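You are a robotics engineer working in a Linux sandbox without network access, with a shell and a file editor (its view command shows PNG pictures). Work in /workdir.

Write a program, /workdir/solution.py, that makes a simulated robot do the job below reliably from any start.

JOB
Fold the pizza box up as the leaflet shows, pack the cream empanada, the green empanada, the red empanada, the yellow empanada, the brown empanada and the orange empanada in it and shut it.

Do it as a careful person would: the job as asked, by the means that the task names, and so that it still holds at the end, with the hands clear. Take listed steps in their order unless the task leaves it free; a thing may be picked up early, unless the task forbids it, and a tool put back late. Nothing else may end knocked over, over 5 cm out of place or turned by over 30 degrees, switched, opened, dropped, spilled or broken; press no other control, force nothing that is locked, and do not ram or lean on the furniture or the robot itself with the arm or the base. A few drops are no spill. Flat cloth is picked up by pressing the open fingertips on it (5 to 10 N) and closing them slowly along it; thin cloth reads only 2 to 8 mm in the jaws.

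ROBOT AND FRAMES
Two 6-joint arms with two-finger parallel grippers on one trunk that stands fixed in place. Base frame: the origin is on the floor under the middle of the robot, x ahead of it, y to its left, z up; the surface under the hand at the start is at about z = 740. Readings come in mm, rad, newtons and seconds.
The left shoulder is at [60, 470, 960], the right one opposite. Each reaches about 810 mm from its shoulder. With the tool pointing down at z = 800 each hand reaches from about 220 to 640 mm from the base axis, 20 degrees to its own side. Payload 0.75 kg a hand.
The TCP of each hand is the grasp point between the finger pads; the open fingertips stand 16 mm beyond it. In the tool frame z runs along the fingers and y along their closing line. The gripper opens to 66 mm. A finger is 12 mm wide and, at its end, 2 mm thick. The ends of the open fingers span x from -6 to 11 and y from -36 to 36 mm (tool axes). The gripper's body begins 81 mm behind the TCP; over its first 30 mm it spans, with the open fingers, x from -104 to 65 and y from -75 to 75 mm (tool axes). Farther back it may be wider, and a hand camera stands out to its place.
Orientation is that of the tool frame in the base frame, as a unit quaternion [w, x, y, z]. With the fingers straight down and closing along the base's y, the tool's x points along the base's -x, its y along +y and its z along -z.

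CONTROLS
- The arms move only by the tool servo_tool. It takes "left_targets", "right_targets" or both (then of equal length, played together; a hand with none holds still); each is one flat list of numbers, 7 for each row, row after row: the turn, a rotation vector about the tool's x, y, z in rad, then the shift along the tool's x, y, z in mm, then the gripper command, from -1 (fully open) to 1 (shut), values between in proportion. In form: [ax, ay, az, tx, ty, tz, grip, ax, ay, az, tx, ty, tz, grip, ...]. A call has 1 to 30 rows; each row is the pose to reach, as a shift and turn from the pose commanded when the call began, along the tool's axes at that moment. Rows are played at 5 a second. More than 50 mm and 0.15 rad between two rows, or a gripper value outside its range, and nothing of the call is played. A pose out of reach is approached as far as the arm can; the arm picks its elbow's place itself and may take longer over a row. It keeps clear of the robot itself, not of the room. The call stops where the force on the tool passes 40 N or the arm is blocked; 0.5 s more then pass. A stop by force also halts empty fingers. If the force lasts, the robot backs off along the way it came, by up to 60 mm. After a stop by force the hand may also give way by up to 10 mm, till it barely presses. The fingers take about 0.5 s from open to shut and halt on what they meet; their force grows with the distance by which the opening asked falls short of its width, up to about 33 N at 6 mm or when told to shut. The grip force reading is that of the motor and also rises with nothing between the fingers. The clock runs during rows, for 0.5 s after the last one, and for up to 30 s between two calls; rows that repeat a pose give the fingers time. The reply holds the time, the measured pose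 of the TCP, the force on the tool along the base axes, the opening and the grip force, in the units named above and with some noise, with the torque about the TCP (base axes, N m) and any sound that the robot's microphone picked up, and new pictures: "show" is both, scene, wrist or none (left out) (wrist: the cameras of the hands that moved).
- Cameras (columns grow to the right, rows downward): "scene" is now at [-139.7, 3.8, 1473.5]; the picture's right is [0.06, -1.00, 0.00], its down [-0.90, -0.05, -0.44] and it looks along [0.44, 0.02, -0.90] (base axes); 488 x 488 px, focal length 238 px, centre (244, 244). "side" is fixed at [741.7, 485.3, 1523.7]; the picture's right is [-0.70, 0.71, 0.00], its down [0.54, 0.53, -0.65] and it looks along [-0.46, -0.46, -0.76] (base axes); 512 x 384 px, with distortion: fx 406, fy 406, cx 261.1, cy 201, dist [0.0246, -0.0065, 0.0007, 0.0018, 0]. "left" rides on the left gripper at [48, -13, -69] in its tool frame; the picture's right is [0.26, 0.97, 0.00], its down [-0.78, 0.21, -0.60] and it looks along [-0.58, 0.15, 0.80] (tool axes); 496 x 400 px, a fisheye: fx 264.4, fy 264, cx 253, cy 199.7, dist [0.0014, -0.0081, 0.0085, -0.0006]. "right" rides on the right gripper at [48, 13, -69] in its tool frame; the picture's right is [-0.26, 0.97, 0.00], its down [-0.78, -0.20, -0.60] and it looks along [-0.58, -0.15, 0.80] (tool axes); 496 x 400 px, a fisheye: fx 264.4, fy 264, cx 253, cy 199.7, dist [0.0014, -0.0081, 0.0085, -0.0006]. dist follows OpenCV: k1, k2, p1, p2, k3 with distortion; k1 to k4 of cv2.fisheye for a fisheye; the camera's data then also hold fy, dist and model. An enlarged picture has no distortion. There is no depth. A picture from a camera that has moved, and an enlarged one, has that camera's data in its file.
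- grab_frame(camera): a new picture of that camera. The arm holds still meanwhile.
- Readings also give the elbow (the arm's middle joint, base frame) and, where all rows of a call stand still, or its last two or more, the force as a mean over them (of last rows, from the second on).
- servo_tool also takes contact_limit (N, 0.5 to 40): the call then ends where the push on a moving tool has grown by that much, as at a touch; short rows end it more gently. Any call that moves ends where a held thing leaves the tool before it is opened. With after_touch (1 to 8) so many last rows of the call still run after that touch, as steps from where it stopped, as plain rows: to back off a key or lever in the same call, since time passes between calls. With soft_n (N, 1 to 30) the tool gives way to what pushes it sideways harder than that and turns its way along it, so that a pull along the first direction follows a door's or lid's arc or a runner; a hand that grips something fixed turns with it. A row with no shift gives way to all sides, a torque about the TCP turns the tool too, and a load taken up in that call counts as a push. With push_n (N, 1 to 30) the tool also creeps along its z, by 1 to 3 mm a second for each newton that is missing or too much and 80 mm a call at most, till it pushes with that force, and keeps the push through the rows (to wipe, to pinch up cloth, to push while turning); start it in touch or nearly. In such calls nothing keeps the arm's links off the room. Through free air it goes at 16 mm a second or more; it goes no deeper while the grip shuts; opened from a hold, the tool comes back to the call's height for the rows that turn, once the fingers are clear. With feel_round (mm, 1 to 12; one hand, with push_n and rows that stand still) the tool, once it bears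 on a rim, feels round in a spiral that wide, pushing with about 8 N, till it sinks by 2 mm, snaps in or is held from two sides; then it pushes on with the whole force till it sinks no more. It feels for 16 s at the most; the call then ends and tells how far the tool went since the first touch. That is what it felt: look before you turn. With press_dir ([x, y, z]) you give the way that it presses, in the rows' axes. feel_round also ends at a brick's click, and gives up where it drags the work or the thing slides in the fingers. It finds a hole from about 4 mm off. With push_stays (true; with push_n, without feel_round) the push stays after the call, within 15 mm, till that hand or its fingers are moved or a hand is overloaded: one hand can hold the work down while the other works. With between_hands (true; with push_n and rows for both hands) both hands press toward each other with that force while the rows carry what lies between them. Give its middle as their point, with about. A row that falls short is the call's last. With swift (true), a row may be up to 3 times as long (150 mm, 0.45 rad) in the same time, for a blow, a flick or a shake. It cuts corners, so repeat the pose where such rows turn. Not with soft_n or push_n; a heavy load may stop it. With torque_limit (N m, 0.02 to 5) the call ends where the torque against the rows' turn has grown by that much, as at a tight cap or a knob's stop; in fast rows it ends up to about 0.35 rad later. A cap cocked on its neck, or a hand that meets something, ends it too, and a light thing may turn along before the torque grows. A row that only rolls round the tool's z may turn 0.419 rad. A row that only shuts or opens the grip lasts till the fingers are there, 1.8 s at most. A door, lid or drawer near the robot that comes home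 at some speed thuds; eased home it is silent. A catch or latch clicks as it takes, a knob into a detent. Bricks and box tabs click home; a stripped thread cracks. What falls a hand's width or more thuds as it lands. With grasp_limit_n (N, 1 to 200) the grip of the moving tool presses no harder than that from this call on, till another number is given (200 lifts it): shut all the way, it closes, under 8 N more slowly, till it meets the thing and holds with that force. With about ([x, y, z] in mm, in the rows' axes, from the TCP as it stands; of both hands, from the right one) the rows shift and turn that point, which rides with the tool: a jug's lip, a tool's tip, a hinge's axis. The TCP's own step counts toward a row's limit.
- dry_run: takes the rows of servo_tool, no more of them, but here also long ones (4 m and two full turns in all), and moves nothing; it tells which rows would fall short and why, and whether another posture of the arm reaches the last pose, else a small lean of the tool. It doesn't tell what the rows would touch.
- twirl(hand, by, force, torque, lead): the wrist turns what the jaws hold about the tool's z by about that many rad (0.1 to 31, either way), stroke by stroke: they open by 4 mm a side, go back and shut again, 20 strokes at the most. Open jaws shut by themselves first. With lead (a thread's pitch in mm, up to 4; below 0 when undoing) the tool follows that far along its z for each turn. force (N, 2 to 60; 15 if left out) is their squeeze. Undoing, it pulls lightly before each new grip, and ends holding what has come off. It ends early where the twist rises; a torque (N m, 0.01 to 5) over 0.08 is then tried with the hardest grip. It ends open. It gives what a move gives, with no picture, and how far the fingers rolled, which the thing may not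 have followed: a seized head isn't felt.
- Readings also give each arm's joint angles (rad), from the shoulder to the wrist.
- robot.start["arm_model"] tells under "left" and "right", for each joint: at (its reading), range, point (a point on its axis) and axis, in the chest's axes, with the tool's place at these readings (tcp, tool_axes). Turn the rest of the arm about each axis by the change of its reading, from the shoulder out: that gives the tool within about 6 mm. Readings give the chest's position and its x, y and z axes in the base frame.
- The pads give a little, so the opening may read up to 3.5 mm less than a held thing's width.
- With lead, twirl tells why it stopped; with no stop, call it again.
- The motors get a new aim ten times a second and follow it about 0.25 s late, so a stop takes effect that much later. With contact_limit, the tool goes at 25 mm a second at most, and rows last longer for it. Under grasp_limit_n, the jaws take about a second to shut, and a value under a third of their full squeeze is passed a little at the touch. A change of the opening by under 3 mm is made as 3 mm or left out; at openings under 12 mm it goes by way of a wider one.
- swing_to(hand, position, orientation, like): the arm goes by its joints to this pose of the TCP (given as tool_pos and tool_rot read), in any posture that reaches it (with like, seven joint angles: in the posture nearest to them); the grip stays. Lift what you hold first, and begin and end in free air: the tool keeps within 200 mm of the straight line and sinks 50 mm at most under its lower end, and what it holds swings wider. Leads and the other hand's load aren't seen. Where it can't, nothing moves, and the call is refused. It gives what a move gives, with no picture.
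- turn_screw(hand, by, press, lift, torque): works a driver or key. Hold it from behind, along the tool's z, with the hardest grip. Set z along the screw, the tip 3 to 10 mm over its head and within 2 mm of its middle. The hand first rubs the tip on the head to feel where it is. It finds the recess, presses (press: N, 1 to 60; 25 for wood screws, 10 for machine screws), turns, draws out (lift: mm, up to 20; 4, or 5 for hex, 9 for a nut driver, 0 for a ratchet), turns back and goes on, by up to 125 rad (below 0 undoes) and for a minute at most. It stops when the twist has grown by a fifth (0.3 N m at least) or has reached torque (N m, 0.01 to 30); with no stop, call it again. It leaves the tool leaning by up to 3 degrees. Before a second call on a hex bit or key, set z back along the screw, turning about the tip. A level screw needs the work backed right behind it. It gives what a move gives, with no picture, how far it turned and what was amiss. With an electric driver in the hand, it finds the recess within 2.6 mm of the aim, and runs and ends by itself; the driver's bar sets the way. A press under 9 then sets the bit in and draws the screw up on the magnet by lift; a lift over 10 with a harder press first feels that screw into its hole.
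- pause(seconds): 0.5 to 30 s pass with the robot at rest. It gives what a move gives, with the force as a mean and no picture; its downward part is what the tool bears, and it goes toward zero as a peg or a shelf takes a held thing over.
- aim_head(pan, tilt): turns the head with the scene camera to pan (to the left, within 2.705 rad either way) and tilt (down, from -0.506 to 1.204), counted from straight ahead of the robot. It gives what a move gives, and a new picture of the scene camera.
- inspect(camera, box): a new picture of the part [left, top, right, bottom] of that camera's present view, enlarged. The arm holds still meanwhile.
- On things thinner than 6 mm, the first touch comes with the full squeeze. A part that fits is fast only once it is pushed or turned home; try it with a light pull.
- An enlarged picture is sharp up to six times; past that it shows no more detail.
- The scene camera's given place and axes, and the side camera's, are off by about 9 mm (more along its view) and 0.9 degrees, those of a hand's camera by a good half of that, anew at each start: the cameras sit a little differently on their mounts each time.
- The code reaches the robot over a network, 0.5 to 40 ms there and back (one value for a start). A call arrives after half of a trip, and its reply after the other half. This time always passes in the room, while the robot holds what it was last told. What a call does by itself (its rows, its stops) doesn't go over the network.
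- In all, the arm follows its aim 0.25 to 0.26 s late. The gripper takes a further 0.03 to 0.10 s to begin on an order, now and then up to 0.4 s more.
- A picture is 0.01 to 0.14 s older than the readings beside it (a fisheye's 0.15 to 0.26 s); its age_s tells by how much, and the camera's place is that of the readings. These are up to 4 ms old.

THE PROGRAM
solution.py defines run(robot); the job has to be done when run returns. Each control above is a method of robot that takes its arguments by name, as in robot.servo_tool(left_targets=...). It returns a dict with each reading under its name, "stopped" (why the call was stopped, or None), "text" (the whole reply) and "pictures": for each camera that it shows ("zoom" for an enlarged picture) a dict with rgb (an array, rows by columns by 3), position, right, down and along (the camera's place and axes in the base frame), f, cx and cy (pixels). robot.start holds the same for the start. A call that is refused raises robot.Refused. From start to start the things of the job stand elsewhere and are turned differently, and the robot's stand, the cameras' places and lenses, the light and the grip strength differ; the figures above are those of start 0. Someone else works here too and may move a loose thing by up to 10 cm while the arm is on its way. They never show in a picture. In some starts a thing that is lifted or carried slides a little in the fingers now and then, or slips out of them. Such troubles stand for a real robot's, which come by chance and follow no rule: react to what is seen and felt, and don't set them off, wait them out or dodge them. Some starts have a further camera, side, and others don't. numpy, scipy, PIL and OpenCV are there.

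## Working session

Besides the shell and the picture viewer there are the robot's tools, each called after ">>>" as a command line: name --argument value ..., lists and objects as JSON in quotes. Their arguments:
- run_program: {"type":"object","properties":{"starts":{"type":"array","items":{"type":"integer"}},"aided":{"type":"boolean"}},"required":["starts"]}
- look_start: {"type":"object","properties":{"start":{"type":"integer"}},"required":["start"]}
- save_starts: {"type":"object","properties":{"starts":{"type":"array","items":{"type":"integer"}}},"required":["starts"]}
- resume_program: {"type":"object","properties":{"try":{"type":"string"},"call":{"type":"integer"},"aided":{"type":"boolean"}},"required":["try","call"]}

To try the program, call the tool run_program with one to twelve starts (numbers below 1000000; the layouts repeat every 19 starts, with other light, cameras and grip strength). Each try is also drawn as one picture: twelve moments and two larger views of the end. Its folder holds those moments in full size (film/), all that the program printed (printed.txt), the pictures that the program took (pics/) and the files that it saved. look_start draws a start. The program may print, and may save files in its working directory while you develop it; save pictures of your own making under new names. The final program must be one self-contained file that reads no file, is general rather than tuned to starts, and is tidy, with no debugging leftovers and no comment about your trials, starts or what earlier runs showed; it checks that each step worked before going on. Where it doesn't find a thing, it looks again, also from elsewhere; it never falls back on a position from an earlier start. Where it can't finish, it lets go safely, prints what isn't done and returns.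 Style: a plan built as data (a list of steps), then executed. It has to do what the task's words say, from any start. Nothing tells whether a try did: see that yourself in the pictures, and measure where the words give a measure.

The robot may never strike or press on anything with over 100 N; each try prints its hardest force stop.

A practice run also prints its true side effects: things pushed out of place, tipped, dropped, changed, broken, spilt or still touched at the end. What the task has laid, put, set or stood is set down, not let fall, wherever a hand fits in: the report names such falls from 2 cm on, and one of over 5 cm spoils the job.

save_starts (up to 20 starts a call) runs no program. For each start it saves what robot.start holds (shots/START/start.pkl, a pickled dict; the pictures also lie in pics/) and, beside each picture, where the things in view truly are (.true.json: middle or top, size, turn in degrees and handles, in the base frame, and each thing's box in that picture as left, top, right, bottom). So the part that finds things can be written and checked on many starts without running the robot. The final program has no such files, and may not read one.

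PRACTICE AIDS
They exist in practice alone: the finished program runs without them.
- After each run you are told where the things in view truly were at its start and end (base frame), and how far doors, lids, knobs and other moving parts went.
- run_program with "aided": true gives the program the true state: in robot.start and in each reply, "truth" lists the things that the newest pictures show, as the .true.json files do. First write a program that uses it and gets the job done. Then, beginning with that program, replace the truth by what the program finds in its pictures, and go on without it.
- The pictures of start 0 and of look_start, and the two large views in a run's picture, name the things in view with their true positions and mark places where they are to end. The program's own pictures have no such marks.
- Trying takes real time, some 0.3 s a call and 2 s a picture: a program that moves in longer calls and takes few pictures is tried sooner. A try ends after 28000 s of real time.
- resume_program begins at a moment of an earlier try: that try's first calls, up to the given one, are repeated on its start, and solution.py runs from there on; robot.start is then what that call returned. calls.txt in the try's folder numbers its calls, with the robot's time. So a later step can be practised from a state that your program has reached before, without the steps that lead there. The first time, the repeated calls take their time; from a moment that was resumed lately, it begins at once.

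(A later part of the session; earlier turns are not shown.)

```bash
cd /workdir; cat src/d_fold.py
```

```text
# ---------------------------------------------------------------- raising a flap that lies on the table

# name: the crease, the panel whose edge the finger works on, and a point of that edge
FLAPS = {
    'far back ear': ('far back ear', 'far back ear', (128, -158)),
    'far corner': ('far side', 'far back ear', (148, -138)),
    'far side': ('far side', 'far side', (149, -20)),
    'near front ear': ('near front ear', 'near front ear', (-128, 163)),
    'near corner': ('near side', 'near front ear', (-148, 140)),
    'near side': ('near side', 'near side', (-149, 45)),
    'inner': ('inner', 'inner', (0, 207.3)),
    'far wing': ('far wing', 'far wing', (137, -295)),
    'near wing': ('near wing', 'near wing', (-137, -295)),
}


class Flap:
    """Folds with one hand: one fingertip holds the card down inside the crease, the other works on the flap's edge."""

    def __init__(self, box, name):
        self.box, self.arm, self.name = box, box.rig.right, name
        self.crease, self.panel, self.edge = FLAPS[name]
        self.way, self.raised = PANELS[self.crease][2], 200 * sind(box.angles['back']) * ('wing' in name)
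        self.locate()
        self.home, choices = None, []
        for self.inner, self.cant in itertools.product((1, -1), (9, -9, 20, -20)):
            poses = [self.pose(0, lean, 46) for lean in range(-8, 49, 7)]
            ease, posture = self.arm.ease(poses)
            choices.append((min(ease, .45) + .01 * ease - .003 * abs(self.cant) - .2 * (not poses[0].clears_platform()),
                            self.inner, self.cant, posture))
        ease, self.inner, self.cant, self.posture = max(choices, key=first)
        if ease < -.3:
            raise Stuck(f'the {name} is out of reach')

    def locate(self):
        """Finds the place on the crease that lies across from the edge's point; returns the angle at which that point stands."""
        (R, t), way = panel_frames({**self.box.angles, 'back': 0, 'lid': 0})[self.panel], rz(self.way)
        edge = R @ vec(*self.edge, -CARD / 2) + t
        out, _, rise = (edge - vec(*PANELS[self.crease][1], -CARD / 2)) @ way
        self.place, self.width = (edge - out * way[:, 0])[:2], np.hypot(out, rise)
        self.site = self.at_crease()
        return bearing((out, rise))

    def at_crease(self):
        return self.box.site_for(self.arm).sub((*self.place, 0), self.way)

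    def attitude(self, lean):
        """The tool is canted and skewed a little so that the lowest corner of the outer finger leads."""
        return ry(-lean) @ rz(-9 * np.sign(self.cant)) @ rx(self.cant) @ rz(90 * self.inner) @ DOWN

    def pose(self, inside, lean, w, press=0, pull=0, moment=0, jaw=None, z=0):
        return self.site.pose((-inside, 0, z + 5 * abs(sind(self.cant))), self.attitude(lean), w, self.inner,
                              (-pull, 0, -press), (0, -moment, 0), jaw)

    def sight(self):
        """Returns the angle at which the flap's edge stands."""
        self.box.sight(self.arm, self.place, rz(self.way) @ self.attitude(0), self.posture, 170 + self.raised / 2)
        angle = self.locate()
        self.home = self.box.site.origin if self.home is None else self.home
        return angle

    def hover(self, inside, z):
        self.arm.go(self.pose(inside, 0, OPEN, z=z + self.raised), free=True)
        if not self.box.look(self.arm, (3, 3, 2, .7, .7, .5), .32):
            raise Stuck('the box is not where it was')
        self.site = self.at_crease()

    def settle(self, pose=None):
        self.arm.settle(self.site, self.inner, pose)

    def land(self, inside, lean):
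        self.arm.go(self.pose(inside, lean, OPEN, z=7), step=12, free=True)
        self.arm.stick = .5
        self.press_down(inside, lean, OPEN)

    def press_down(self, inside, lean, w):
        for z in range(0, -18, -3):
            self.arm.go(self.pose(inside, lean, w, 13, z=z), step=5)
            if self.arm.force()[2] > 8:
                break
        self.settle(self.pose(inside, lean, w, 13))

    def lean(self):
        across = (self.arm.now().R[:, 1] * -self.inner) @ self.site.tilt @ self.site.axes
        return bearing(across[::2]) - bearing((self.attitude(0)[:, 1] * -self.inner)[::2])

    def share(self):
        """The part of the hand's push that the inner fingertip bears."""
        force, moment = self.arm.force() @ self.site.axes, self.arm.read('moment') @ self.site.axes
        return .5 + (1000 * moment[1] + TIP[2] * force[0]) / max(force[2], 10) / self.arm.now().w

    def catch(self, inside):
        """Slides the outer fingertip over the table till it pushes the blank, then sets the inner one down; returns the lean."""
        arm = self.arm

        def sliding(out, lean=-8, z=0, press=0, pull=0):
            return self.pose(inside - out, lean, OPEN, press, pull, -press * OPEN / 1000, z=z - CARD - OPEN * sind(lean))
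        arm.go(sliding(9, z=7), step=12, free=True)
        arm.stick = .5
        for z in range(0, -18, -3):
            arm.go(sliding(9, z=z, press=8), step=5)
            if arm.force()[2] > 6:
                break
        self.site.origin[2] += arm.now().p[2] - sliding(9).p[2]
        arm.go(sliding(9, press=7, pull=5), sliding(-6, press=7, pull=5), step=4)
        self.settle(sliding(-6, press=7))
        self.log = 'c'  # DEV
        arm.go(sliding(-6, -6.5, press=16), rows=2)
        for lean in np.arange(-5, 3, .7):
            arm.go(self.pose(inside + 6, lean, OPEN, 30, moment=-.8), rows=2)
            if self.share() > .45:
                break
        self.log += ' %.1f:%.2f' % (lean, self.share())  # DEV
        self.settle(self.pose(inside, lean, OPEN, 30, moment=-.8))
        return lean

    def stroke(self, angle):
        """Pinches the flap's edge and rolls the hand inward, so that the edge is carried up on the pad.

        A stiff crease needs more push on the edge than one fingertip's friction gives, so the blank is dragged along as well."""
        arm, n = self.arm, self.width
        rise, inside = n * sind(angle), OPEN - n * cosd(angle)
        push, grip, dragged = (20, 10, 4) if self.name.endswith(' ear') else (26, 14, 13) if angle > 8 else (29, 15, 17)

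        def span(roll):
            return inside * cosd(roll) + np.sqrt(max(n * n - (rise + inside * sind(roll)) ** 2, 1)) - 2 * sind(roll)

        def rolled(roll, squeeze=14):
            w = span(roll) + slack
            return self.pose(inside + min(roll, dragged), level + roll, w, press, min(2 * roll, .7 * dragged),
                             min(dragged / 20 - .4, roll / 5 - .8), w - squeeze)
        self.hover(inside - 9, 25 + rise)
        level = self.catch(inside)
        press, done, slack = 30, 0, -1
        arm.go(rolled(0, 5), rows=4, grasp_limit_n=min(grip, 11))
        self.log += ' w%.0f g%.0f F%.0f,%.0f' % (arm.now().w, arm.grip(), *(arm.force() @ self.site.axes)[::2])  # DEV
        for roll in (4, 10, 19, 30, 44)[:4 if 'corner' in self.name else 5]:
            force = (arm.force() - arm.rub() + arm.rub(rolled(done), rolled(roll))) @ self.site.axes
            press += np.clip(push - 2 * (roll > 25) - force[2], -8, 7 if done < 5 else 3)
            slack = arm.now().w - span(done)
            stopped = arm.go(*map(rolled, np.linspace(done + .3, roll, 3)), jaw_step=70, slips=0, grasp_limit_n=min(grip, 9 + roll if roll < 25 else 11))
            self.log += ' |%.0f w%.0f g%.0f F%.0f,%.0f' % (roll, arm.now().w - span(roll), arm.grip(), *(arm.force() @ self.site.axes)[::2])  # DEV
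            if stopped or arm.grip() < 3:
                break
            done = roll
        self.let_go(inside)

    def flatten(self, angle, end):
        """Closes the jaws over a flap that stands high enough to slide up the pad."""
        n = self.width
        inside = 60 - n * cosd(angle) - angle / 15
        flat = end > 170 and inside > n + 4.5
        inside = min(n + 7 * flat, inside)
        self.hover(inside, 16 + n * sind(angle))
        self.land(inside, 0)
        self.log = ''  # DEV
        self.press_over(inside, angle, min(end, 155 if flat else 120 + 52 * inside / n), flat)
        self.let_go(inside)

    def press_over(self, inside, angle, end, flat=False):
        """Closes the jaws and leans in, so that the outer pad lays the flap over; flat presses it right down."""
        arm, n, way = self.arm, self.width, []
        for fold in np.linspace(angle, end, 20):
            lean = max(np.clip((fold - 65) * .8, 0, 40), min(.6 * (fold - angle), 1.3 * (46 - angle), 20))
            on_edge = n * sind(fold - lean) > inside * sind(lean) and fold - lean < 90
            w = inside * cosd(lean) + n * cosd(fold - lean) if on_edge else 0
            w = min(max(w, inside * sind(fold) / sind(fold - lean) * (fold - lean > 45)), OPEN)
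            way.append((inside, lean, w - 3 * (fold < 80), 22, 8))
        for first_row in range(0, 20, 4):
            if arm.go(*(self.pose(*to) for to in way[first_row:first_row + 4]), grasp_limit_n=200):
                return
            self.log += ' %.0f,%.0f' % (*(arm.force() @ self.site.axes)[::2],)  # DEV
            self.settle()
        self.log = 'flatten to %.0f d%.0f w%.0f/%.0f g%.0f F' % (end, inside, arm.now().w, arm.goal.w, arm.grip()) + self.log  # DEV
        for lean in (25, 15, 5) if flat else ():
            arm.go(self.pose(inside, lean, 21, 24, 3))
        self.box.rig.call('pause', seconds=5)

    def let_go(self, inside):
        """Opens the jaws, slides the blank back to where it lay at first and lifts the hand."""
        arm, lean, w = self.arm, self.lean(), self.arm.now().w
        self.settle(self.pose(inside, lean, w, 7))
        arm.go(arm.goal, rows=2)
        arm.stick, lean = 1, max(lean, 25) if w < 30 else lean
        way = [self.pose(inside, lean, min(OPEN, w + 15), 10), self.pose(inside, 10, OPEN, 12)]
        self.site.origin = vec(*(self.at_crease().origin + self.home - self.box.site.origin)[:2], self.site.origin[2]) + 3 * self.site.axes[:, 0]
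        arm.go(*way, self.pose(inside, 6, OPEN, 12, -4), self.pose(inside, 0, OPEN, z=3),
               self.pose(inside, 0, OPEN, z=self.width + 15 + self.raised), step=18, jaw_step=7, turn_step=7, free=True, grasp_limit_n=200)


def fold(box, name, wanted, end=0, tries=6):
    """Bends a flap over as far as the end angle, again and again till it stays at the wanted one."""
    flap = Flap(box, name)
    angle = flap.sight()
    for least in (27, 27, 22, 27, 22, 22)[:tries]:
        if box.angles[flap.crease] > wanted:
            return
        low = angle < least or not end
        for crease in {flap.crease, flap.panel}:
            now = box.angles[crease]
            box.doubts[crease] = (0 if 'wing' in name else max(now - 20, 0), min(now + (44 if low else 76), 115))
        if 'side' in name and not low:
            box.doubts.update({name.replace('side', ear): (-50, 40) for ear in ('front ear', 'back ear')})
        if low:
            flap.stroke(angle)
        else:
            flap.flatten(angle, end)
        before, angle = angle, flap.sight()
        log(name, flap.log, '=> %.0f' % angle, brief())  # DEV
        if before > wanted - 8 and end:
            end += 8
    if box.angles[flap.crease] <= wanted:
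        raise Stuck(f'the {name} does not stay up')


# ---------------------------------------------------------------- turning an ear in

class Ear:
    """One fingertip holds the floor down beside the side wall; the other sweeps the ear round its upright crease.

    The sweep and the way back are given as the direction from the one fingertip to the other, and the opening."""

    ANCHOR, CANTS = vec(83, 69, 0), (-13, 14)
    SWEEP = ((28, 66), (50, 66), (70, 66), (85, 60), (100, 50), (110, 39), (119, 28), (124, 18), (126, 9))
    BACK = ((115, 35), (92, 66))

    def __init__(self, box, name):
        self.box, self.arm, self.name, self.side = box, box.rig.right, name, PANELS[name][0]
        self.mirror = vec(1 if 'far' in name else -1, 1 if 'front' in name else -1, 1)
        self.anchor, self.site, choices = self.ANCHOR * self.mirror, box.site_for(self.arm), []
        for self.inner in (1, -1):
            ease, posture = self.arm.ease([self.pose(*to) for to in self.SWEEP])
            facing = self.attitude(30)[:, 0] @ (self.mirror * Y)
            choices.append((min(ease, .3) + .1 * facing, self.inner, posture))
        _, self.inner, self.posture = max(choices, key=first)

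    def attitude(self, way, slant=1):
        """At first the sweeping finger's tip leads, lest the side wall be tipped in; at last the holding finger keeps off that wall."""
        cant = -np.interp(way, (85, 120), self.CANTS) * self.mirror.prod()
        return rz(bearing(rz(way)[:, 0] * self.mirror)) @ ry(-6 * slant) @ rx(cant * slant) @ rz(90 * self.inner) @ DOWN

    def pose(self, way, w, press=0, z=0):
        R = self.attitude(way)
        return self.site.pose(self.anchor + Z * (z + 6 * abs(R[2, 0])), R, w, self.inner, (0, 0, -press))

    def sight(self):
        self.site = self.box.sight(self.arm, self.anchor[:2], self.attitude(60, 0), self.posture)
        return self.box.angles[self.name]

    def path(self, angle):
        return self.SWEEP[0 if angle < 15 else 1 if angle < 35 else 2:]

    def sweep(self, angle):
        arm, way = self.arm, self.path(angle)
        arm.go(self.pose(*way[0], z=70), free=True)
        if not self.box.look(arm):
            raise Stuck('the box is not where it was')
        self.site = self.box.site_for(arm)
        self.box.doubts[self.name] = (max(angle - 20, 0), 116)
        self.box.doubt(self.side, 8, 8)
        arm.go(self.pose(*way[0], z=7), step=14, free=True)
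        for z in range(0, -15, -3):
            arm.go(self.pose(*way[0], 12, z), step=5)
            if arm.force()[2] > 8:
                break
        self.log = 'land'  # DEV
        for part in filter(None, (way[:-7], way[-7:-6], way[-6:-4], way[-4:-2], way[-2:])):
            arm.settle(self.site, self.inner)
            arm.go(*(self.pose(*to, 23) for to in part), jaw_step=4.5, turn_step=4.5)
            self.log += ' %.0f%+.0f' % (arm.force()[2], -arm.rub()[2])  # DEV
        arm.settle(self.site, self.inner)
        arm.go(*(self.pose(*to, 15) for to in self.BACK), *(self.pose(*self.BACK[-1], z=z) for z in (4, 80)), jaw_step=8, free=True)


class Tuck(Ear):
    """Folds a turned-in ear flat against its wall; the holding fingertip stands beyond the ear's end."""

    ANCHOR, CANTS = vec(39, 86, 0), (0, 0)
    SWEEP = [(bearing(v), norm(v)) for v in (vec(62.4 - (39.5 + a / 27) * sind(a), 17.1 + (39.5 + a / 27) * cosd(a))
                                             for a in range(40, 161, 15))]
    BACK = SWEEP[7:3:-1]

    def path(self, angle):
        return self.SWEEP


def turn_in(box, method, name, wanted):
    ear = method(box, name)
    angle = ear.sight()
    for _ in range(3):
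        if angle > wanted:
            return
        ear.sweep(angle)
        angle = ear.sight()
        log(name, ear.log, '=> %.0f' % angle)  # DEV
    if angle <= wanted:
        raise Stuck(f'the {name} does not stay in')
```

```bash
cd /workdir; cat src/f_pack.py; cat src/c_box.py
```

```text
# ---------------------------------------------------------------- packing

SLOTS = dict(zip(COLOURS, [vec(u, v, 0) for u, v in ((51, -49), (-51, -49), (0, -49), (51, 42), (0, 42), (-51, 42))]))
HAND_OVER = SLOTS['orange']
SOFT_GRIP, CARRY, NUDGE = 5.5, 70, 38
# the hand's lean along the empanada, its cant toward the crimp, its skew and its cant in the box, the plainest first
HOLDS = sorted(itertools.product((0, 10, 20, 30, 42), (0, 7), (0, 14, -14, 25, -25), (0, 8, -8)), key=lambda hold: np.abs(hold) @ (1, 2, 1, .8))
PLAIN_HOLDS = [hold for hold in HOLDS if hold[0] + 2 * hold[1] + abs(hold[2]) < 57]


def around(place, reach):
    return place + grid(*[np.arange(-reach, reach + 1, 4)] * 2, 0).reshape(-1, 3)


def find_all(box):
    whole = box.head.whole()
    middle = np.median([spot(whole, name, vec(470, 100), 250)[1] for name in COLOURS], 0)
    view = box.head.zoom(middle, 220)
    return {name: spot(view, name, middle, 150)[1] for name in COLOURS}


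def touch_sheet(arm, place, R):
    """Sets the shut fingertips down on the sheet; returns where they rest."""
    arm.travel(ROOM.pose(place + Z * 110, R, 0))
    arm.go(ROOM.pose(place + Z * 25, R, 0), free=True)
    return arm.touch(ROOM.pose(place + Z * 6, R, 0), 35).tip()


def free_blank(box):
    """If the sheet lies on the blank's end, the left hand holds it between the empanadas while the right one draws the blank out."""
    def covered():
        return -box.table.room(np.array([box.site.world((u, 207, 0)) for u in range(-96, 97, 12)]), True).min()
    arm, depth = box.rig.left, covered()
    if depth > 0:
        empanadas = np.array(list(find_all(box).values()))
        place = max(around(empanadas.mean(0), 44), key=lambda at: min(norm(empanadas - at).min(), 44) + box.site.local(at)[1] / 10)
        R = rx(-12) @ DOWN
        arm.bear(ROOM.pose(touch_sheet(arm, place, R), R, 0, force=-5 * Z))
        drag(box, box.site.world((0, -depth - 35, 0))[:2], 30)
        arm.go(ROOM.pose(place + Z * 110, R, 0), free=True)
        box.search()
        box.table = Table(box.head.whole(), box.site.origin)
        if covered() > 0:
            raise Stuck('the sheet still lies on the blank')


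def nudge_sheet(box):
    """If the sheet keeps the box at the end of the left arm's reach, the right hand pushes it a little way by its rim."""
    arm = box.rig.right
    if box.table.room(grid((330, 380, 430), [-135], 0)).min() > 0:
        return
    box.empanadas = box.empanadas or find_all(box)
    home = np.mean(list(box.empanadas.values()), 0)
    line = vec(*home[:2], TABLE) - np.outer(range(0, 400, 3), Y)
    rim = line[np.argmax(box.table.room(line) > 0)]
    site = box.site_for(arm).sub(box.site.local(rim), -bearing(box.site.axes[:, 0]))
    push = -8
    for _ in range(3):
        moved = norm(np.mean(list(find_all(box).values()), 0) - home)
        log('nudge', rim, push, moved)  # DEV
        if moved < NUDGE - 9:
            push += NUDGE - moved
            arm.travel(site.pose((0, -16, 110), DOWN, 0))
            arm.go(site.pose((0, -16, 25), DOWN, 0), free=True)
            z = site.local(arm.touch(site.pose((0, -16, 10), DOWN, 0)).tip())[2]
            arm.go(*(site.pose((0, v, z), DOWN, 0, force=(0, 4, -3)) for v in (-16, push)), site.pose((0, push - 8, z + 20), DOWN, 0), step=4)
            arm.park()
    box.empanadas, box.table = {}, Table(box.head.whole(), box.site.origin)


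def find_sheet(box, near):
    """The middle of the dark grey sheet."""
    for arm in box.rig.arms:
        arm.park()
    view, places = box.head.whole(), near + grid(*[np.arange(-240, 241, 4)] * 2, 0)
    grey = ((view.sample(view.tones, places) @ (1, 0, 1) < -.58) & (places[..., 0] > 265)).astype(np.uint8)
    for kind, size in ((cv2.MORPH_OPEN, 3), (cv2.MORPH_CLOSE, 7), (cv2.MORPH_OPEN, 3)):
        grey = cv2.morphologyEx(grey, kind, disc(size))
    for outline in cv2.findContours(grey, cv2.RETR_EXTERNAL, cv2.CHAIN_APPROX_SIMPLE)[0]:
        (column, row), size, _ = cv2.minAreaRect(outline * 4)
        if 170 < min(size) and max(size) < 310:
            return places[0, 0] + (row, column, 0)
    raise Stuck('the sheet is not to be seen')


def slide_sheet(box, middle, by):
    """The left hand presses on a free place near the sheet's middle and slides it."""
    arm, empanadas = box.rig.left, np.array(list(box.empanadas.values()))
    place = max(around(middle, 44), key=lambda at: min(norm(empanadas - at).min(), 60) - norm(at - middle) / 10)
    R = rz(bearing(place - arm.points[0])) @ ry(-22) @ DOWN
    start = touch_sheet(arm, place, R)
    arm.go(*(ROOM.pose(at, R, 0, force=(unit(by) * .45 - Z) * 14) for at in (start, start + by)), ROOM.pose(start + by, R, 0), step=8)
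    arm.go(ROOM.pose(start + by + Z * 110, R, 0), step=20, free=True)


def fetch_sheet(box, place):
    """Draws the sheet toward the left shoulder till this place on it is in easy reach."""
    middle = find_sheet(box, np.mean([place, *box.vacant], 0))
    toward = (box.rig.left.points[0] - place) * (1, 1, 0)
    by = unit(toward) * np.clip(norm(toward) - 600, 30, 100)
    box.sheet_places += [middle, middle + by]
    slide_sheet(box, middle, by)
    box.empanadas, box.vacant = {name: at + by * on_sheet(box, at) for name, at in box.empanadas.items()}, [at + by for at in box.vacant]


def return_sheet(box):
    """Slides a sheet that was drawn nearer back to where it lay."""
    for tries_left in (2, 1, 0) if box.sheet_places else ():
        middle = find_sheet(box, (box.sheet_places[0] + box.sheet_places[-1]) / 2)
        log('sheet', middle, box.sheet_places, RIG.truth.get('baking sheet', {}).get('centre'), RIG.truth.get('baking sheet', {}).get('yaw'))  # DEV
        if norm(box.sheet_places[0] - middle) < 22:
            return
        if not tries_left:
            raise Stuck('the sheet does not slide back')
        slide_sheet(box, middle, box.sheet_places[0] - middle)


def on_sheet(box, place):
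    return bool(box.site.local(place)[1] > FRONT[1])


def find(box, colour):
    """Where an empanada lies, the way of its straight edge and the fingers' room beside it."""
    for arm in box.rig.arms:
        arm.park()
    box.empanadas = box.empanadas or find_all(box)
    near = box.empanadas[colour]
    for view, within, least in zip(box.views(near, (200, 200, 360)), (24, 130, 300, 200, 200), (.28, .35, .36, .36, .36)):
        score, place, way = spot(view, colour, near, within)
        log('find', colour, within, '%.2f' % score, place, way, nearest(place))  # DEV
        if score > least:
            box.empanadas[colour] = place
            return place, way, finger_room(box, view, colour, way)
    raise Stuck(f'the {colour} empanada is not to be seen')


def finger_room(box, view, colour, way):
    """How far to either side of an empanada's middle the fingertips best come down, clear of it and of its neighbours."""
    place, reach = box.empanadas[colour], np.arange(23, 32)
    others = [spot(view, name, at, 20)[1:] for name, at in box.empanadas.items() if name != colour and norm(at - place) < 110]
    sides = []
    for e in (-1, 1):
        tips = place + grid((-9, 0, 9), e * reach, 0) @ rz(way).T
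        sides.append(e * reach[np.min([reach - 17, *(-half_moon(tips - at, its).max(0) for at, its in others)], 0).argmax()])
    return sides


def plan_carry(box, place, way, slot, holds, turned=90):
    """The hand, its posture and its turns at the empanada, halfway and at the slot that make the easiest carry; None if there is none."""
    for least, (lean, cant, skew, cant_there) in itertools.product((.14, .06), holds):
        choices = []
        for arm, flip, flop in itertools.product(box.rig.arms, (0, 180), (0, 180)):
            at_slot = rz(turned + flop) @ rx(cant_there) @ ry(-min(lean, 30)) @ DOWN
            start = ROOM.pose(place, rz(way + skew) @ rx(-cant) @ rz(flip) @ ry(-lean) @ DOWN, OPEN)
            end = box.site.pose(slot, at_slot, OPEN)
            if start.clears_platform() and end.clears_platform():
                ease, posture = arm.ease([start, *(start.blend(end, t).moved(Z * CARRY) for t in (0, .33, .67, 1)), end])
                merit = min(ease, .4 - norm(logr(start.R.T @ end.R)) / 50)
                choices.append((merit, arm, posture, start.R, start.blend(end, .5).R, at_slot, slot))
        if choices and max(map(first, choices)) > least:
            return max(choices, key=first)[1:]
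    return None


def plans(box, colour, place, way):
    """Carries to the empanada's slot, to the last slot for the other hand to go on from, and to a free place on the sheet near the right arm."""
    for holds, slot in itertools.product((PLAIN_HOLDS, HOLDS), (SLOTS[colour], HAND_OVER)):
        if slot is SLOTS[colour] or on_sheet(box, place):
            yield plan_carry(box, place, way, slot, holds)
    shoulder = box.site.local(box.rig.right.points[0])
    slot = min((box.site.local(at) * (1, 1, 0) + Z for at in [place, *box.vacant]), key=lambda at: norm(at - shoulder))
    yield plan_carry(box, place, way, slot, HOLDS, bearing(slot - shoulder))


class Carry:
    """One hand takes an empanada with a light grip and sets it down at another place."""

    def __init__(self, box, colour, plan):
        self.box, self.colour, self.grasp = box, colour, None
        self.arm, self.posture, self.at_pick, self.halfway, self.at_slot, self.slot = plan

    def pick_up(self, way, sides):
        """Finds the empanada with the hand's own camera, feels for the surface beside it and lifts it."""
        box, arm, R = self.box, self.arm, self.at_pick
        place, w, behind = box.empanadas[self.colour], sides[1] - sides[0], -45 * R[:, 2] * (1, 1, 0)
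        arm.travel(ROOM.pose(place + behind + Z * 110, R, OPEN), self.posture)
        site = arm.site()
        for _ in range(3):
            arm.go(site.pose(place + behind + Z * (50 if on_sheet(box, place) else 64), R, OPEN), free=True)
            view, expected = arm.true_view(), place
            score, place, seen = spot(view, self.colour, place, 26, range(way - 20, way + 21, 5))
            log('near', self.colour, arm.name, '%.2f' % score, place, seen, nearest(place), 'lean %.0f' % np.degrees(np.arccos(min(-R[2, 2], 1))), self.slot)  # DEV
            if score < .2:
                raise Stuck(f'the {self.colour} empanada is not where it was')
            if norm(place - expected) < 13:
                break
        R, place = rz((seen - way) / 2) @ R, place + rz(way) @ Y * np.mean(sides)
        arm.go(*(site.pose(place + Z * z, R, w) for z in (48, 22, 4)), step=12, free=True)
        rest = arm.touch(site.pose(place, R, w), 15)
        rise = min(site.local(rest.tip(finger))[2] for finger in (1, -1)) - TABLE - 5
        length = rz(way) @ X
        rest = rest.moved(length * np.clip(rise * (view.p - place) @ length / (view.p - place)[2], -8, 8) + Z * (2 - 12 * abs(R[2, 1])))
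        self.grasp = Pose(rest.p, rest.R, 36, jaw=0)
        arm.go(rest, rows=2)
        arm.go(self.grasp, self.grasp, rows=5, jaw_step=OPEN, grasp_limit_n=SOFT_GRIP)
        log('   grasp', site.local(arm.now().tip()), 'w%.1f g%.1f' % (arm.now().w, arm.grip()))  # DEV
        self.move(self.grasp.moved(Z * CARRY), step=14)

    def move(self, *way, **options):
        """Carries the empanada on, or back to where it lay if the arm is stopped."""
        arm = self.arm
        stopped = arm.now().w > 20 and arm.go(*way, slips=0, **options)
        lost = arm.now().w < 20 or 'held thing' in self.box.rig.last['text']
        if stopped and not lost:
            above = self.grasp.moved(Z * CARRY)
            arm.go(arm.goal.moved(Z * (above.p - arm.goal.p)), above, self.grasp, step=12, slips=0)
        self.box.empanadas[self.colour] = vec(*arm.now().tip()[:2], TABLE + 10)
        if stopped or lost:
            self.box.fallen.add(self.colour)
            raise Stuck(f'the {self.colour} empanada ' + ('has slipped' if lost else 'cannot be carried that way'))

    def over_slot(self, z, w=0):
        return self.box.site_for(self.arm).pose(self.slot + Z * z, self.at_slot, w or 36, jaw=w)

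    def set_down(self):
        box, arm = self.box, self.arm
        self.move(Pose((arm.goal.p + self.over_slot(CARRY).p) / 2, self.halfway, 36, jaw=0), self.over_slot(CARRY), step=24, free=True)
        if not box.look(arm, (8, 8, 3, 1, 1, 1), .4) and box.track(spread=(50, 50, .5, .2, .2, 6)):
            self.move(self.over_slot(CARRY), step=24, free=True)
            box.look(arm, (8, 8, 3, 1, 1, 1), .4)
        self.move(self.over_slot(CARRY - 15), self.over_slot(25), step=14, free=True)
        self.move(self.over_slot(5), step=7)
        log('   set', box.site_for(arm).local(arm.now().tip()), 'w%.1f g%.1f' % (arm.now().w, arm.grip()), arm.force())  # DEV
        arm.go(*(self.over_slot(z, arm.now().w + 11) for z in (5, 30, 110)), rows=3, free=True)
        box.fallen.discard(self.colour)


def pack(box, colour):
    for _ in range(5):
        place, way, sides = find(box, colour)
        box.search()
        if norm((box.site.local(place) - SLOTS[colour])[:2]) < 16 and colour not in box.fallen:
            return
        plan = next(filter(None, plans(box, colour, place, way)), None)
        if plan:
            carry = Carry(box, colour, plan)
            carry.pick_up(way, sides)
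            box.vacant += [place] * on_sheet(box, place)
            carry.set_down()
        elif on_sheet(box, place) and len(box.sheet_places) < 4:
            fetch_sheet(box, place)
        else:
            raise Stuck(f'the {colour} empanada is out of reach')
    raise Stuck(f'the {colour} empanada does not stay in its place')


def count(box):
    """Packs again whatever has not stayed in the box."""
    for colour in COLOURS:
        pack(box, colour)


# ---------------------------------------------------------------- the box as it is known

FRONT, MIDDLE, BACK = vec(0, 106.6, 0), vec(0, -90, 0), vec(0, -106.6, -CARD / 2)
SIDES = 'far side', 'near side'


class Head:
    """The scene camera, kept on the work."""

    def __init__(self, rig):
        self.rig, self.Q, self.shift = rig, np.eye(3), np.zeros(3)
        rig.call('aim_head', pan=-.3, tilt=.9)
        self.whole()

    def whole(self):
        self.picture = self.rig.call('grab_frame', camera='scene')['pictures']['scene']
        return View(self.picture, self.shift, self.Q)

    def zoom(self, place, radius):
        view = View(self.picture, self.shift, self.Q)
        half = radius * self.picture['f'] / ((place - view.p) @ view.R[:, 2])
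        at = np.clip(view.pixels(place), half, len(view.rgb) - half)
        reply = self.rig.call('inspect', camera='scene', box=[int(v) for v in (*at - half, *at + half)])
        return View(reply['pictures']['zoom'], self.shift, self.Q)

    def correct(self, sketch, site):
        """Puts the camera's place right, given where the blank that it saw truly lies."""
        Q = site.axes @ sketch.B.T
        self.Q, self.shift = Q @ self.Q, Q @ (self.shift - sketch.c) + site.origin


class Box:
    """Where the blank lies and how its creases stand. doubts holds the range of each crease that has to be measured anew."""

    def __init__(self, rig):
        self.rig, self.head, self.table = rig, Head(rig), None
        self.site, self.angles, self.doubts = Site(vec(400, -280, TABLE + CARD)), dict.fromkeys(PANELS, 0), {}
        self.empanadas, self.fallen, self.vacant, self.sheet_places = {}, set(), [], []

    def site_for(self, arm):
        return Site(self.site.origin + arm.error[:3], self.site.axes, expr(arm.error[3:]))

    def fit(self, view, c, B, pivot, spread, count, **guess):
        """Fits the model to a picture, leaving out the panels whose angle is neither known nor guessed."""
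        angles = {**self.angles, **guess}
        unknown = [name for name, (low, high) in self.doubts.items() if high - low > 24 and name not in guess]
        loose = {name: 2.5 for name, angle in angles.items() if angle > 5 and name not in unknown}
        return fit_blank(view, c, B, angles, pivot, spread, loose, unknown, count)

    def track(self, at=MIDDLE, radius=340, spread=(14, 14, .5, .2, .2, 3.5)):
        """Follows the box with the scene camera; returns the sketch that fits, if one does."""
        place = self.site.world(at)
        known = self.head.zoom(place, radius), self.site.origin, self.site.axes
        sketch = self.fit(*known, place, spread, 2400)
        if sketch.match() < .48 and self.doubts:
            sketch = self.fit(*known, place, spread, 2400, **self.best_angles(Sketch(*known, self.angles)))
        if sketch.match() < .48:
            return None
        self.site = Site(vec(*sketch.c[:2], TABLE + CARD), rz(bearing(sketch.B[:, 0])))
        return sketch

    def views(self, place, radii):
        """Ever wider views of a place by the scene camera, then one from above by each hand that gets there."""
        for radius in radii:
            yield self.head.zoom(place, radius)
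        for arm in self.rig.arms:
            above = arm.above(Pose(place + (-90, 0, 250), DOWN, OPEN))
            if above.p[0] > PLATFORM_X and arm.ease([above])[0] > .12:
                arm.travel(above)
                view = arm.true_view()
                arm.park()
                yield view

    def search(self):
        """Takes the hands out of the way and looks for the box all over the table."""
        for arm in self.rig.arms:
            arm.park()
        place = self.site.world(MIDDLE)
        sketch, views = self.table and self.track(), self.views(place, (520, 420, 640))
        for turned in (60, 60, 120, 120, 120):
            view = not sketch and next(views, None)
            if view:
                best = max((self.fit(view, place - rz(yaw) @ MIDDLE, rz(yaw), place, (90, 130, .1, .05, .05, 5), 6000)
                            for yaw in range(-turned, turned + 1, 12)), key=lambda fit: (fit.c[0] > PLATFORM_X, fit.merit()))
                self.site = Site(best.c, best.B)
                sketch = self.track() if self.table else self.track(spread=(8, 8, 12, .7, .7, 2))
        if not sketch:
            raise Stuck('the box is not to be seen')
        self.measure(sketch, keep_doubts=True)
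        return sketch

    def look(self, arm, spread=(5, 5, 3, 1.3, 1.3, 1), least=.42):
        """Learns from this hand's camera how far its reading is off; returns the sketch that fits, if one does."""
        view, tip, (error, doubt) = arm.view(), arm.now().tip(), arm.likely_error()
        tilt, spread = expr(error[3:]), np.hypot(spread, np.r_[doubt[:3], np.degrees(doubt[3:])])
        sketch = self.fit(view, tip + tilt @ (self.site.origin + error[:3] - tip), tilt @ self.site.axes, tip, spread, int(200 * spread.max()))
        if sketch.match() < least:
            return None
        arm.note_error(np.r_[tip - self.site.world((tip - sketch.c) @ sketch.B), logr(sketch.B @ self.site.axes.T)])
        return sketch

    def best_angles(self, *sketches):
        """The angles of the doubtful creases that fit these pictures best, found crease by crease with a few rivals kept."""
        rivals, names = [(0, {})], [name for name in PANELS if name in self.doubts]
        for i, name in enumerate(names):
            tried, peaks = np.arange(self.doubts[name][0], self.doubts[name][1] + 1, 2), []
            for _, found in rivals:
                merits = vec(*(sum(Sketch(k.view, k.c, k.B, {**k.angles, **found, name: angle}, names[i + 1:]).merit() for k in sketches)
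                               for angle in tried))
                for angle, merit in zip(tried, merits):
                    near = np.abs(tried - angle) < 7
                    if merit == merits[near].max():
                        peaks.append((merit, {**found, name: np.average(tried[near], weights=np.exp(merits[near] - merit))}))
            rivals = [peak for peak in sorted(peaks, key=first)[-3:] if peak[0] > max(map(first, peaks)) - 6]
        return rivals[-1][1]

    def measure(self, *sketches, keep_doubts=False):
        self.angles.update(self.best_angles(*sketches))
        self.doubts = self.doubts if keep_doubts else {}
        self.rig.overhead = TABLE + max(150, self.outline()[:, 2].max() + 75)

    def glance(self, at, radius):
        """Measures the doubtful creases with the scene camera alone, while the hands stay at their work."""
        sketch = self.track(at, radius)
        if not sketch:
            raise Stuck('the box is not where it was')
        self.measure(sketch, keep_doubts=True)
        return self.angles

    def doubt(self, name, down, up):
        self.doubts[name] = (self.angles[name] - down, self.angles[name] + up)

    def outline(self):
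        return folded_pieces(panel_frames(self.angles))[0][::4]

    def sight(self, arm, at, R, posture=None, high=170):
        """Finds the box from above a place on it, with the tool turned as it will work there; returns that hand's site."""
        for back, higher in ((50, 0), (60, 10), (100, 40)):
            place = vec(*at, high + higher) + R[:, 0] * (1, 1, 0) * back
            arm.travel(self.site_for(arm).pose(place, R, OPEN), posture)
            far = self.track(vec(0, np.clip(at[1], -240, 30), 0), 240)
            near = self.look(arm, (8, 8, 4, 1.5, 1.5, 1.5), .42 if far else .54)
            if near:
                self.measure(*filter(None, (far, near)))
                return self.site_for(arm)
            if not far:
                break
        raise Stuck('the box is not where it was')


def survey(box):
    """Finds the flat blank, sets the scene camera right by it and by the right hand's view of it, and maps the table."""
    arm, sketch = box.rig.right, box.search()
    box.rig.left.find_mount()
    ray = sketch.c - sketch.view.p
    box.site.origin = sketch.c + ray * (TABLE + CARD - sketch.c[2]) / ray[2]
    box.head.correct(sketch, box.site)
    box.sight(arm, MIDDLE[:2], DOWN)
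    shift = arm.error[:3] * (1, 1, 0)
    box.site.origin, box.head.shift = box.site.origin + shift, box.head.shift + shift
    arm.causes[6:9] -= shift
    arm.park()
    box.table = Table(box.head.whole(), box.site.origin)


# ---------------------------------------------------------------- sliding the box to where a step has room and reach

# Places on the blank: to which the right hand must get, where the left one works, into which the work shoves the card,
# and under which there must be table. stretch is what each mm of the left arm's stretching counts, and nearest is how
# close to its shoulder the right hand can work.
Need = collections.namedtuple('Need', 'right left clear firm stretch nearest', defaults=[(), (), (), .08, 240])


def placed(places, points):
    """Where these points of the blank lie for each of its places (x, y, turn)."""
    (x, y, yaw), (u, v) = places.T[..., None], np.array(points, float).T[:2]
    return np.stack([x + u * cosd(yaw) - v * sind(yaw), y + u * sind(yaw) + v * cosd(yaw)], -1)


def strain(box, places, need, spare=0):
    """How badly each place suits the hands, in mm of room or reach that are lacking."""
    tips = placed(places, need.right)
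    reach = norm(tips - box.rig.right.points[0][:2])
    lacks = [16 - box.table.room(tips, True), 226 - tips[..., 0], reach - 565, need.nearest - reach]
    lacks += [-box.table.room(placed(places, need.clear), True)] if need.clear else []
    lacks += [4 - box.table.room(placed(places, need.firm))] if need.firm else []
    total = sum(np.maximum(lack.max(1) + spare, 0) for lack in lacks)
    if need.left:
        tips = placed(places, need.left)
        reach = norm(placed(places, need.left + vec(0, 160)) - box.rig.left.points[0][:2]).max(1)
        lacks = [spare - box.table.room(tips, True).min(1), (reach - 500) * need.stretch, (reach - 545) / 6, np.abs(places[:, 2]) - 12 + spare / 2,
                 PLATFORM_X + spare - placed(places, need.left + vec(-78, 120))[..., 0].min(1)]
        total += np.maximum(lacks, 0).sum(0)
    return total


def crowding(box, places, spare=0):
    """How far, in each place, the box would run into other things or the robot's platform, or hang over the table's edge."""
    outline = box.outline()
    rim = placed(places, outline)
    lacks = [3 - box.table.room(rim, True), (PLATFORM_X + 5 - rim[..., 0]) - 999 * (outline[:, 2] < 15),
             50 - box.table.room(placed(places, [(0, 0), (0, -200)]))]
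    return sum(np.maximum(lack.max(1) + spare, 0) for lack in lacks)


def detour(box, to):
    """The place by way of which the box gets to another one with the least scraping."""
    here, yaw = box.site.origin[:2], bearing(box.site.axes[:, 0])

    def scraping(via):
        places = np.c_[np.r_[np.linspace(here, via, 10), np.linspace(via, to, 10)], [yaw] * 20]
        return norm(np.diff(places, axis=0)) @ (1 + (crowding(box, places[1:], 16) / 10) ** 2)
    return min((here + to) / 2 + grid(*[np.linspace(-.7, .7, 9)] * 2, 0)[..., :2].reshape(-1, 2) * norm(to - here), key=scraping)


def drag(box, to, press=14):
    """Presses on the card and slides it, unturned, till its origin is at this place."""
    arm = box.rig.right
    shoulder = arm.points[0][:2]

    def awkward(at):
        ends = box.site.world(at)[:2] + [(0, 0), to - box.site.origin[:2]]
        return np.abs(norm(ends - shoulder) - 390).max() + 3 * max(290 - ends[:, 0].min(), 0)
    start = min((vec(u, v, 0) for u in (0, -35, 35) for v in (-50, 0, 30)), key=awkward)
    site = box.sight(arm, start[:2], DOWN)
    middle, end = (start + box.site.local(vec(*at, TABLE + CARD)) for at in (detour(box, to), to))
    arm.go(site.pose(start + Z * 20, DOWN, 10), free=True)
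    down = Z * site.local(arm.touch(site.pose(start + Z * 8, DOWN, 10)).tip())[2]
    arm.go(*(site.pose(at + down, DOWN, 10, force=(unit(b - a + Z / 99) * .36 - Z) * press) for a, b in ((start, middle), (middle, end)) for at in (a, b)),
           site.pose(end + down, DOWN, 10), site.pose(end + Z * 20, DOWN, 10), step=12)
    arm.go(site.pose(end + Z * 150, DOWN, 10), free=True)
    box.site = box.site.sub(end - start)
    if not box.track():
        box.search()


class Handle:
    """The right hand pinches a standing side wall, to turn the whole box about an axis as far as the end angle."""

    def __init__(self, box, walls, pivot, axis, end):
        self.box, self.arm, self.site, self.pivot, self.axis, choices = box, box.rig.right, box.site, pivot, axis, []
        for self.wall, self.roll in itertools.product(walls, (90, -90)):
            poses = [self.pose(20, CARD, by) for by in np.linspace(0, end, 7)]
            ease, posture = self.arm.ease(poses)
            choices.append((ease - (not poses[0].clears_platform()), self.wall, self.roll, posture))
        _, self.wall, self.roll, posture = max(choices, key=first)
        _, (x, _), way, _ = PANELS[self.wall]
        self.site = box.sight(self.arm, (x - 20 * cosd(way), -30), rz(way + self.roll) @ DOWN, posture)

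    def pose(self, up, w, by=0, push=0):
        (_, (x, _), way, _), angle, Q = PANELS[self.wall], self.box.angles[self.wall], turn(self.axis, by)
        at = vec(x, -30, 0) + rz(way) @ ry(-angle) @ X * up
        return self.site.pose(self.pivot + Q @ (at - self.pivot), Q @ rz(way) @ ry(87 - angle) @ rz(self.roll) @ DOWN, w,
                              force=Q @ Y * push, jaw=0 if w == CARD else w)

    def take(self):
        self.arm.go(self.pose(70, 36), self.pose(22, 30), free=True)
        self.arm.go(self.pose(22, CARD), rows=4)

    def swing(self, start, end, push=0):
        self.arm.go(*(self.pose(22, CARD, by, push) for by in np.linspace(start, end, 7)), turn_step=3)

    def let_go(self, by):
        self.arm.go(*(self.pose(up, 30, by) for up in (22, 70)), rows=3, free=True)
        self.arm.go(Pose(self.box.site.world((0, 0, 170)), self.arm.goal.R, OPEN), free=True)


def swivel(box, wall, yaw):
    by = yaw - bearing(box.site.axes[:, 0])
    handle = Handle(box, [wall], 0 * Z, Z, by)
    handle.take()
    handle.swing(0, by)
    handle.let_go(by)
    box.site = box.site.sub((0, 0, 0), by)
    if not box.track():
        box.search()


def arrange(box, needs):
    """Brings the box to where the first of these needs is met, and as many as may be of those that follow."""
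    walls = [name for name in SIDES if box.angles[name] > 55]
    spots = grid(np.arange(260, 580, 8), np.arange(-540, -30, 8), 0).reshape(-1, 3)
    for slack in range(9, 23, 2):
        here = vec(*box.site.origin[:2], bearing(box.site.axes[:, 0]))
        places = np.concatenate([spots + Z * yaw for yaw in (here[2], *(range(-24, 25, 4) if walls else ()))])
        way = norm((places - here)[:, :2]) / 120 + (places[:, 2] != here[2]) + np.abs(places[:, 2]) / 20
        later = sum(np.minimum(strain(box, places, need, 4), 30) * .05 * .7 ** i for i, need in enumerate(needs[1:4]))
        lack = sum(weight * (strain(box, places, needs[0], spare) + crowding(box, places, spare)) for spare, weight in ((0, .7), (8, .2)))
        goal = places[(lack + way + later).argmin()]
        both = np.array([here, goal])
        now, then = strain(box, both, needs[0]) + crowding(box, both)
        if now < then + 3 or (norm(goal - here) < slack and goal[2] == here[2]):
            return
        if abs(goal[2] - here[2]) > 3:
            def trouble(wall):
                need = Need([(PANELS[wall][1][0] * 1.45, -30)])
                return norm((spots - here)[:, :2]) / 4 + sum(strain(box, spots + Z * yaw, need) + crowding(box, spots + Z * yaw)
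                                                             for yaw in np.linspace(here[2], goal[2], 3))
            wall = min(walls, key=lambda name: trouble(name).min())
            goal[:2] = spots[trouble(wall).argmin(), :2]
            if norm((goal - here)[:2]) < 16:
                swivel(box, wall, goal[2])
                continue
        drag(box, goal[:2])
        if norm(box.site.origin[:2] - here[:2]) < 4:
            return
```

```bash
cd /workdir; sed -n 258,285p runs/161_start163/calls.txt | cut -c1-260; grep -n "near side" runs/161_start163/log.txt | cut -c1-260; for r in runs/161_*; do grep "measure" $r/log.txt | tail -1 | cut -c1-100; done
```

```text
258 387.3 s servo_tool
259 388.4 s servo_tool
260 388.4 s inspect
261 390.5 s pause
262 390.5 s grab_frame
263 393.2 s servo_tool
264 394.4 s pause
265 394.4 s grab_frame
266 396.2 s servo_tool
267 397.1 s servo_tool
268 398.7 s servo_tool
269 400.0 s servo_tool
270 401.8 s servo_tool
271 403.5 s servo_tool
272 405.2 s servo_tool
273 406.5 s servo_tool
274 412.0 s pause
275 412.9 s servo_tool
276 413.6 s servo_tool
277 418.0 s servo_tool
278 419.1 s servo_tool
279 419.1 s inspect
280 421.1 s pause
281 421.1 s grab_frame
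282 425.3 s servo_tool
283 426.4 s pause
284 426.4 s grab_frame
285 428.7 s servo_tool
63:205 STEP start the near side  sim 315 real 578 [402 -163 -10 t0] fs=90 ffe=-22 nfe=18 fbe=-22
72:233 STEP raise the near side  sim 352 real 657 [407 -162 -10 t0] fs=90 ns=14 ffe=-16 nfe=20 fbe=-22
80:262 near side c -1.5:0.57 w61 g5 F-1,26 |4 w-5 g11 F11,25 |10 w-7 g13 F9,25 |19 w-7 g12 F13,31 |30 w-6 g11 F10,26 |44 w-5 g9 F9,26 => 30 [412 -162 -10 t0] fs=90 ns=30 ffe=-16 nfe=20 fbe=-22'
87:281 near side flatten to 138 d17 w12/11 g3 F 8,18 8,20 10,23 3,18 13,24 => 61 [411 -164 -10 t0] fs=89 ns=62 ffe=-16 nfe=15 fbe=-22'
92:298 near side flatten to 156 d33 w17/15 g10 F 8,19 6,19 7,22 11,18 11,23 => 83 [410 -160 -9 t0] fs=89 ns=85 ffe=-17 fbe=-22' nbe=-8
1090    measure back 88/88 lid 93/? flap 88/85
1111    measure back 89/88 lid 92/? flap 86/85
1193    measure back 88/88 lid 93/? flap 88/85
1283    measure back 88/88 lid 95/? flap 70/85 BAD
1052    measure back 88/88 lid 92/? flap 63/85 BAD
1056    measure back 88/88 lid 93/? flap 67/85 BAD
1164    measure back 92/88 lid 91/? flap 76/86 BAD
1598    measure back 92/88 lid 90/? flap 95/85 BAD
1202    measure back 92/88 lid 91/? flap 107/84 BAD
1258    measure back 89/88 lid 92/? flap 71/85 BAD
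1075    measure back 89/88 lid 92/? flap 66/85 BAD
1218    measure back 92/88 lid 91/? flap 76/85 BAD
```

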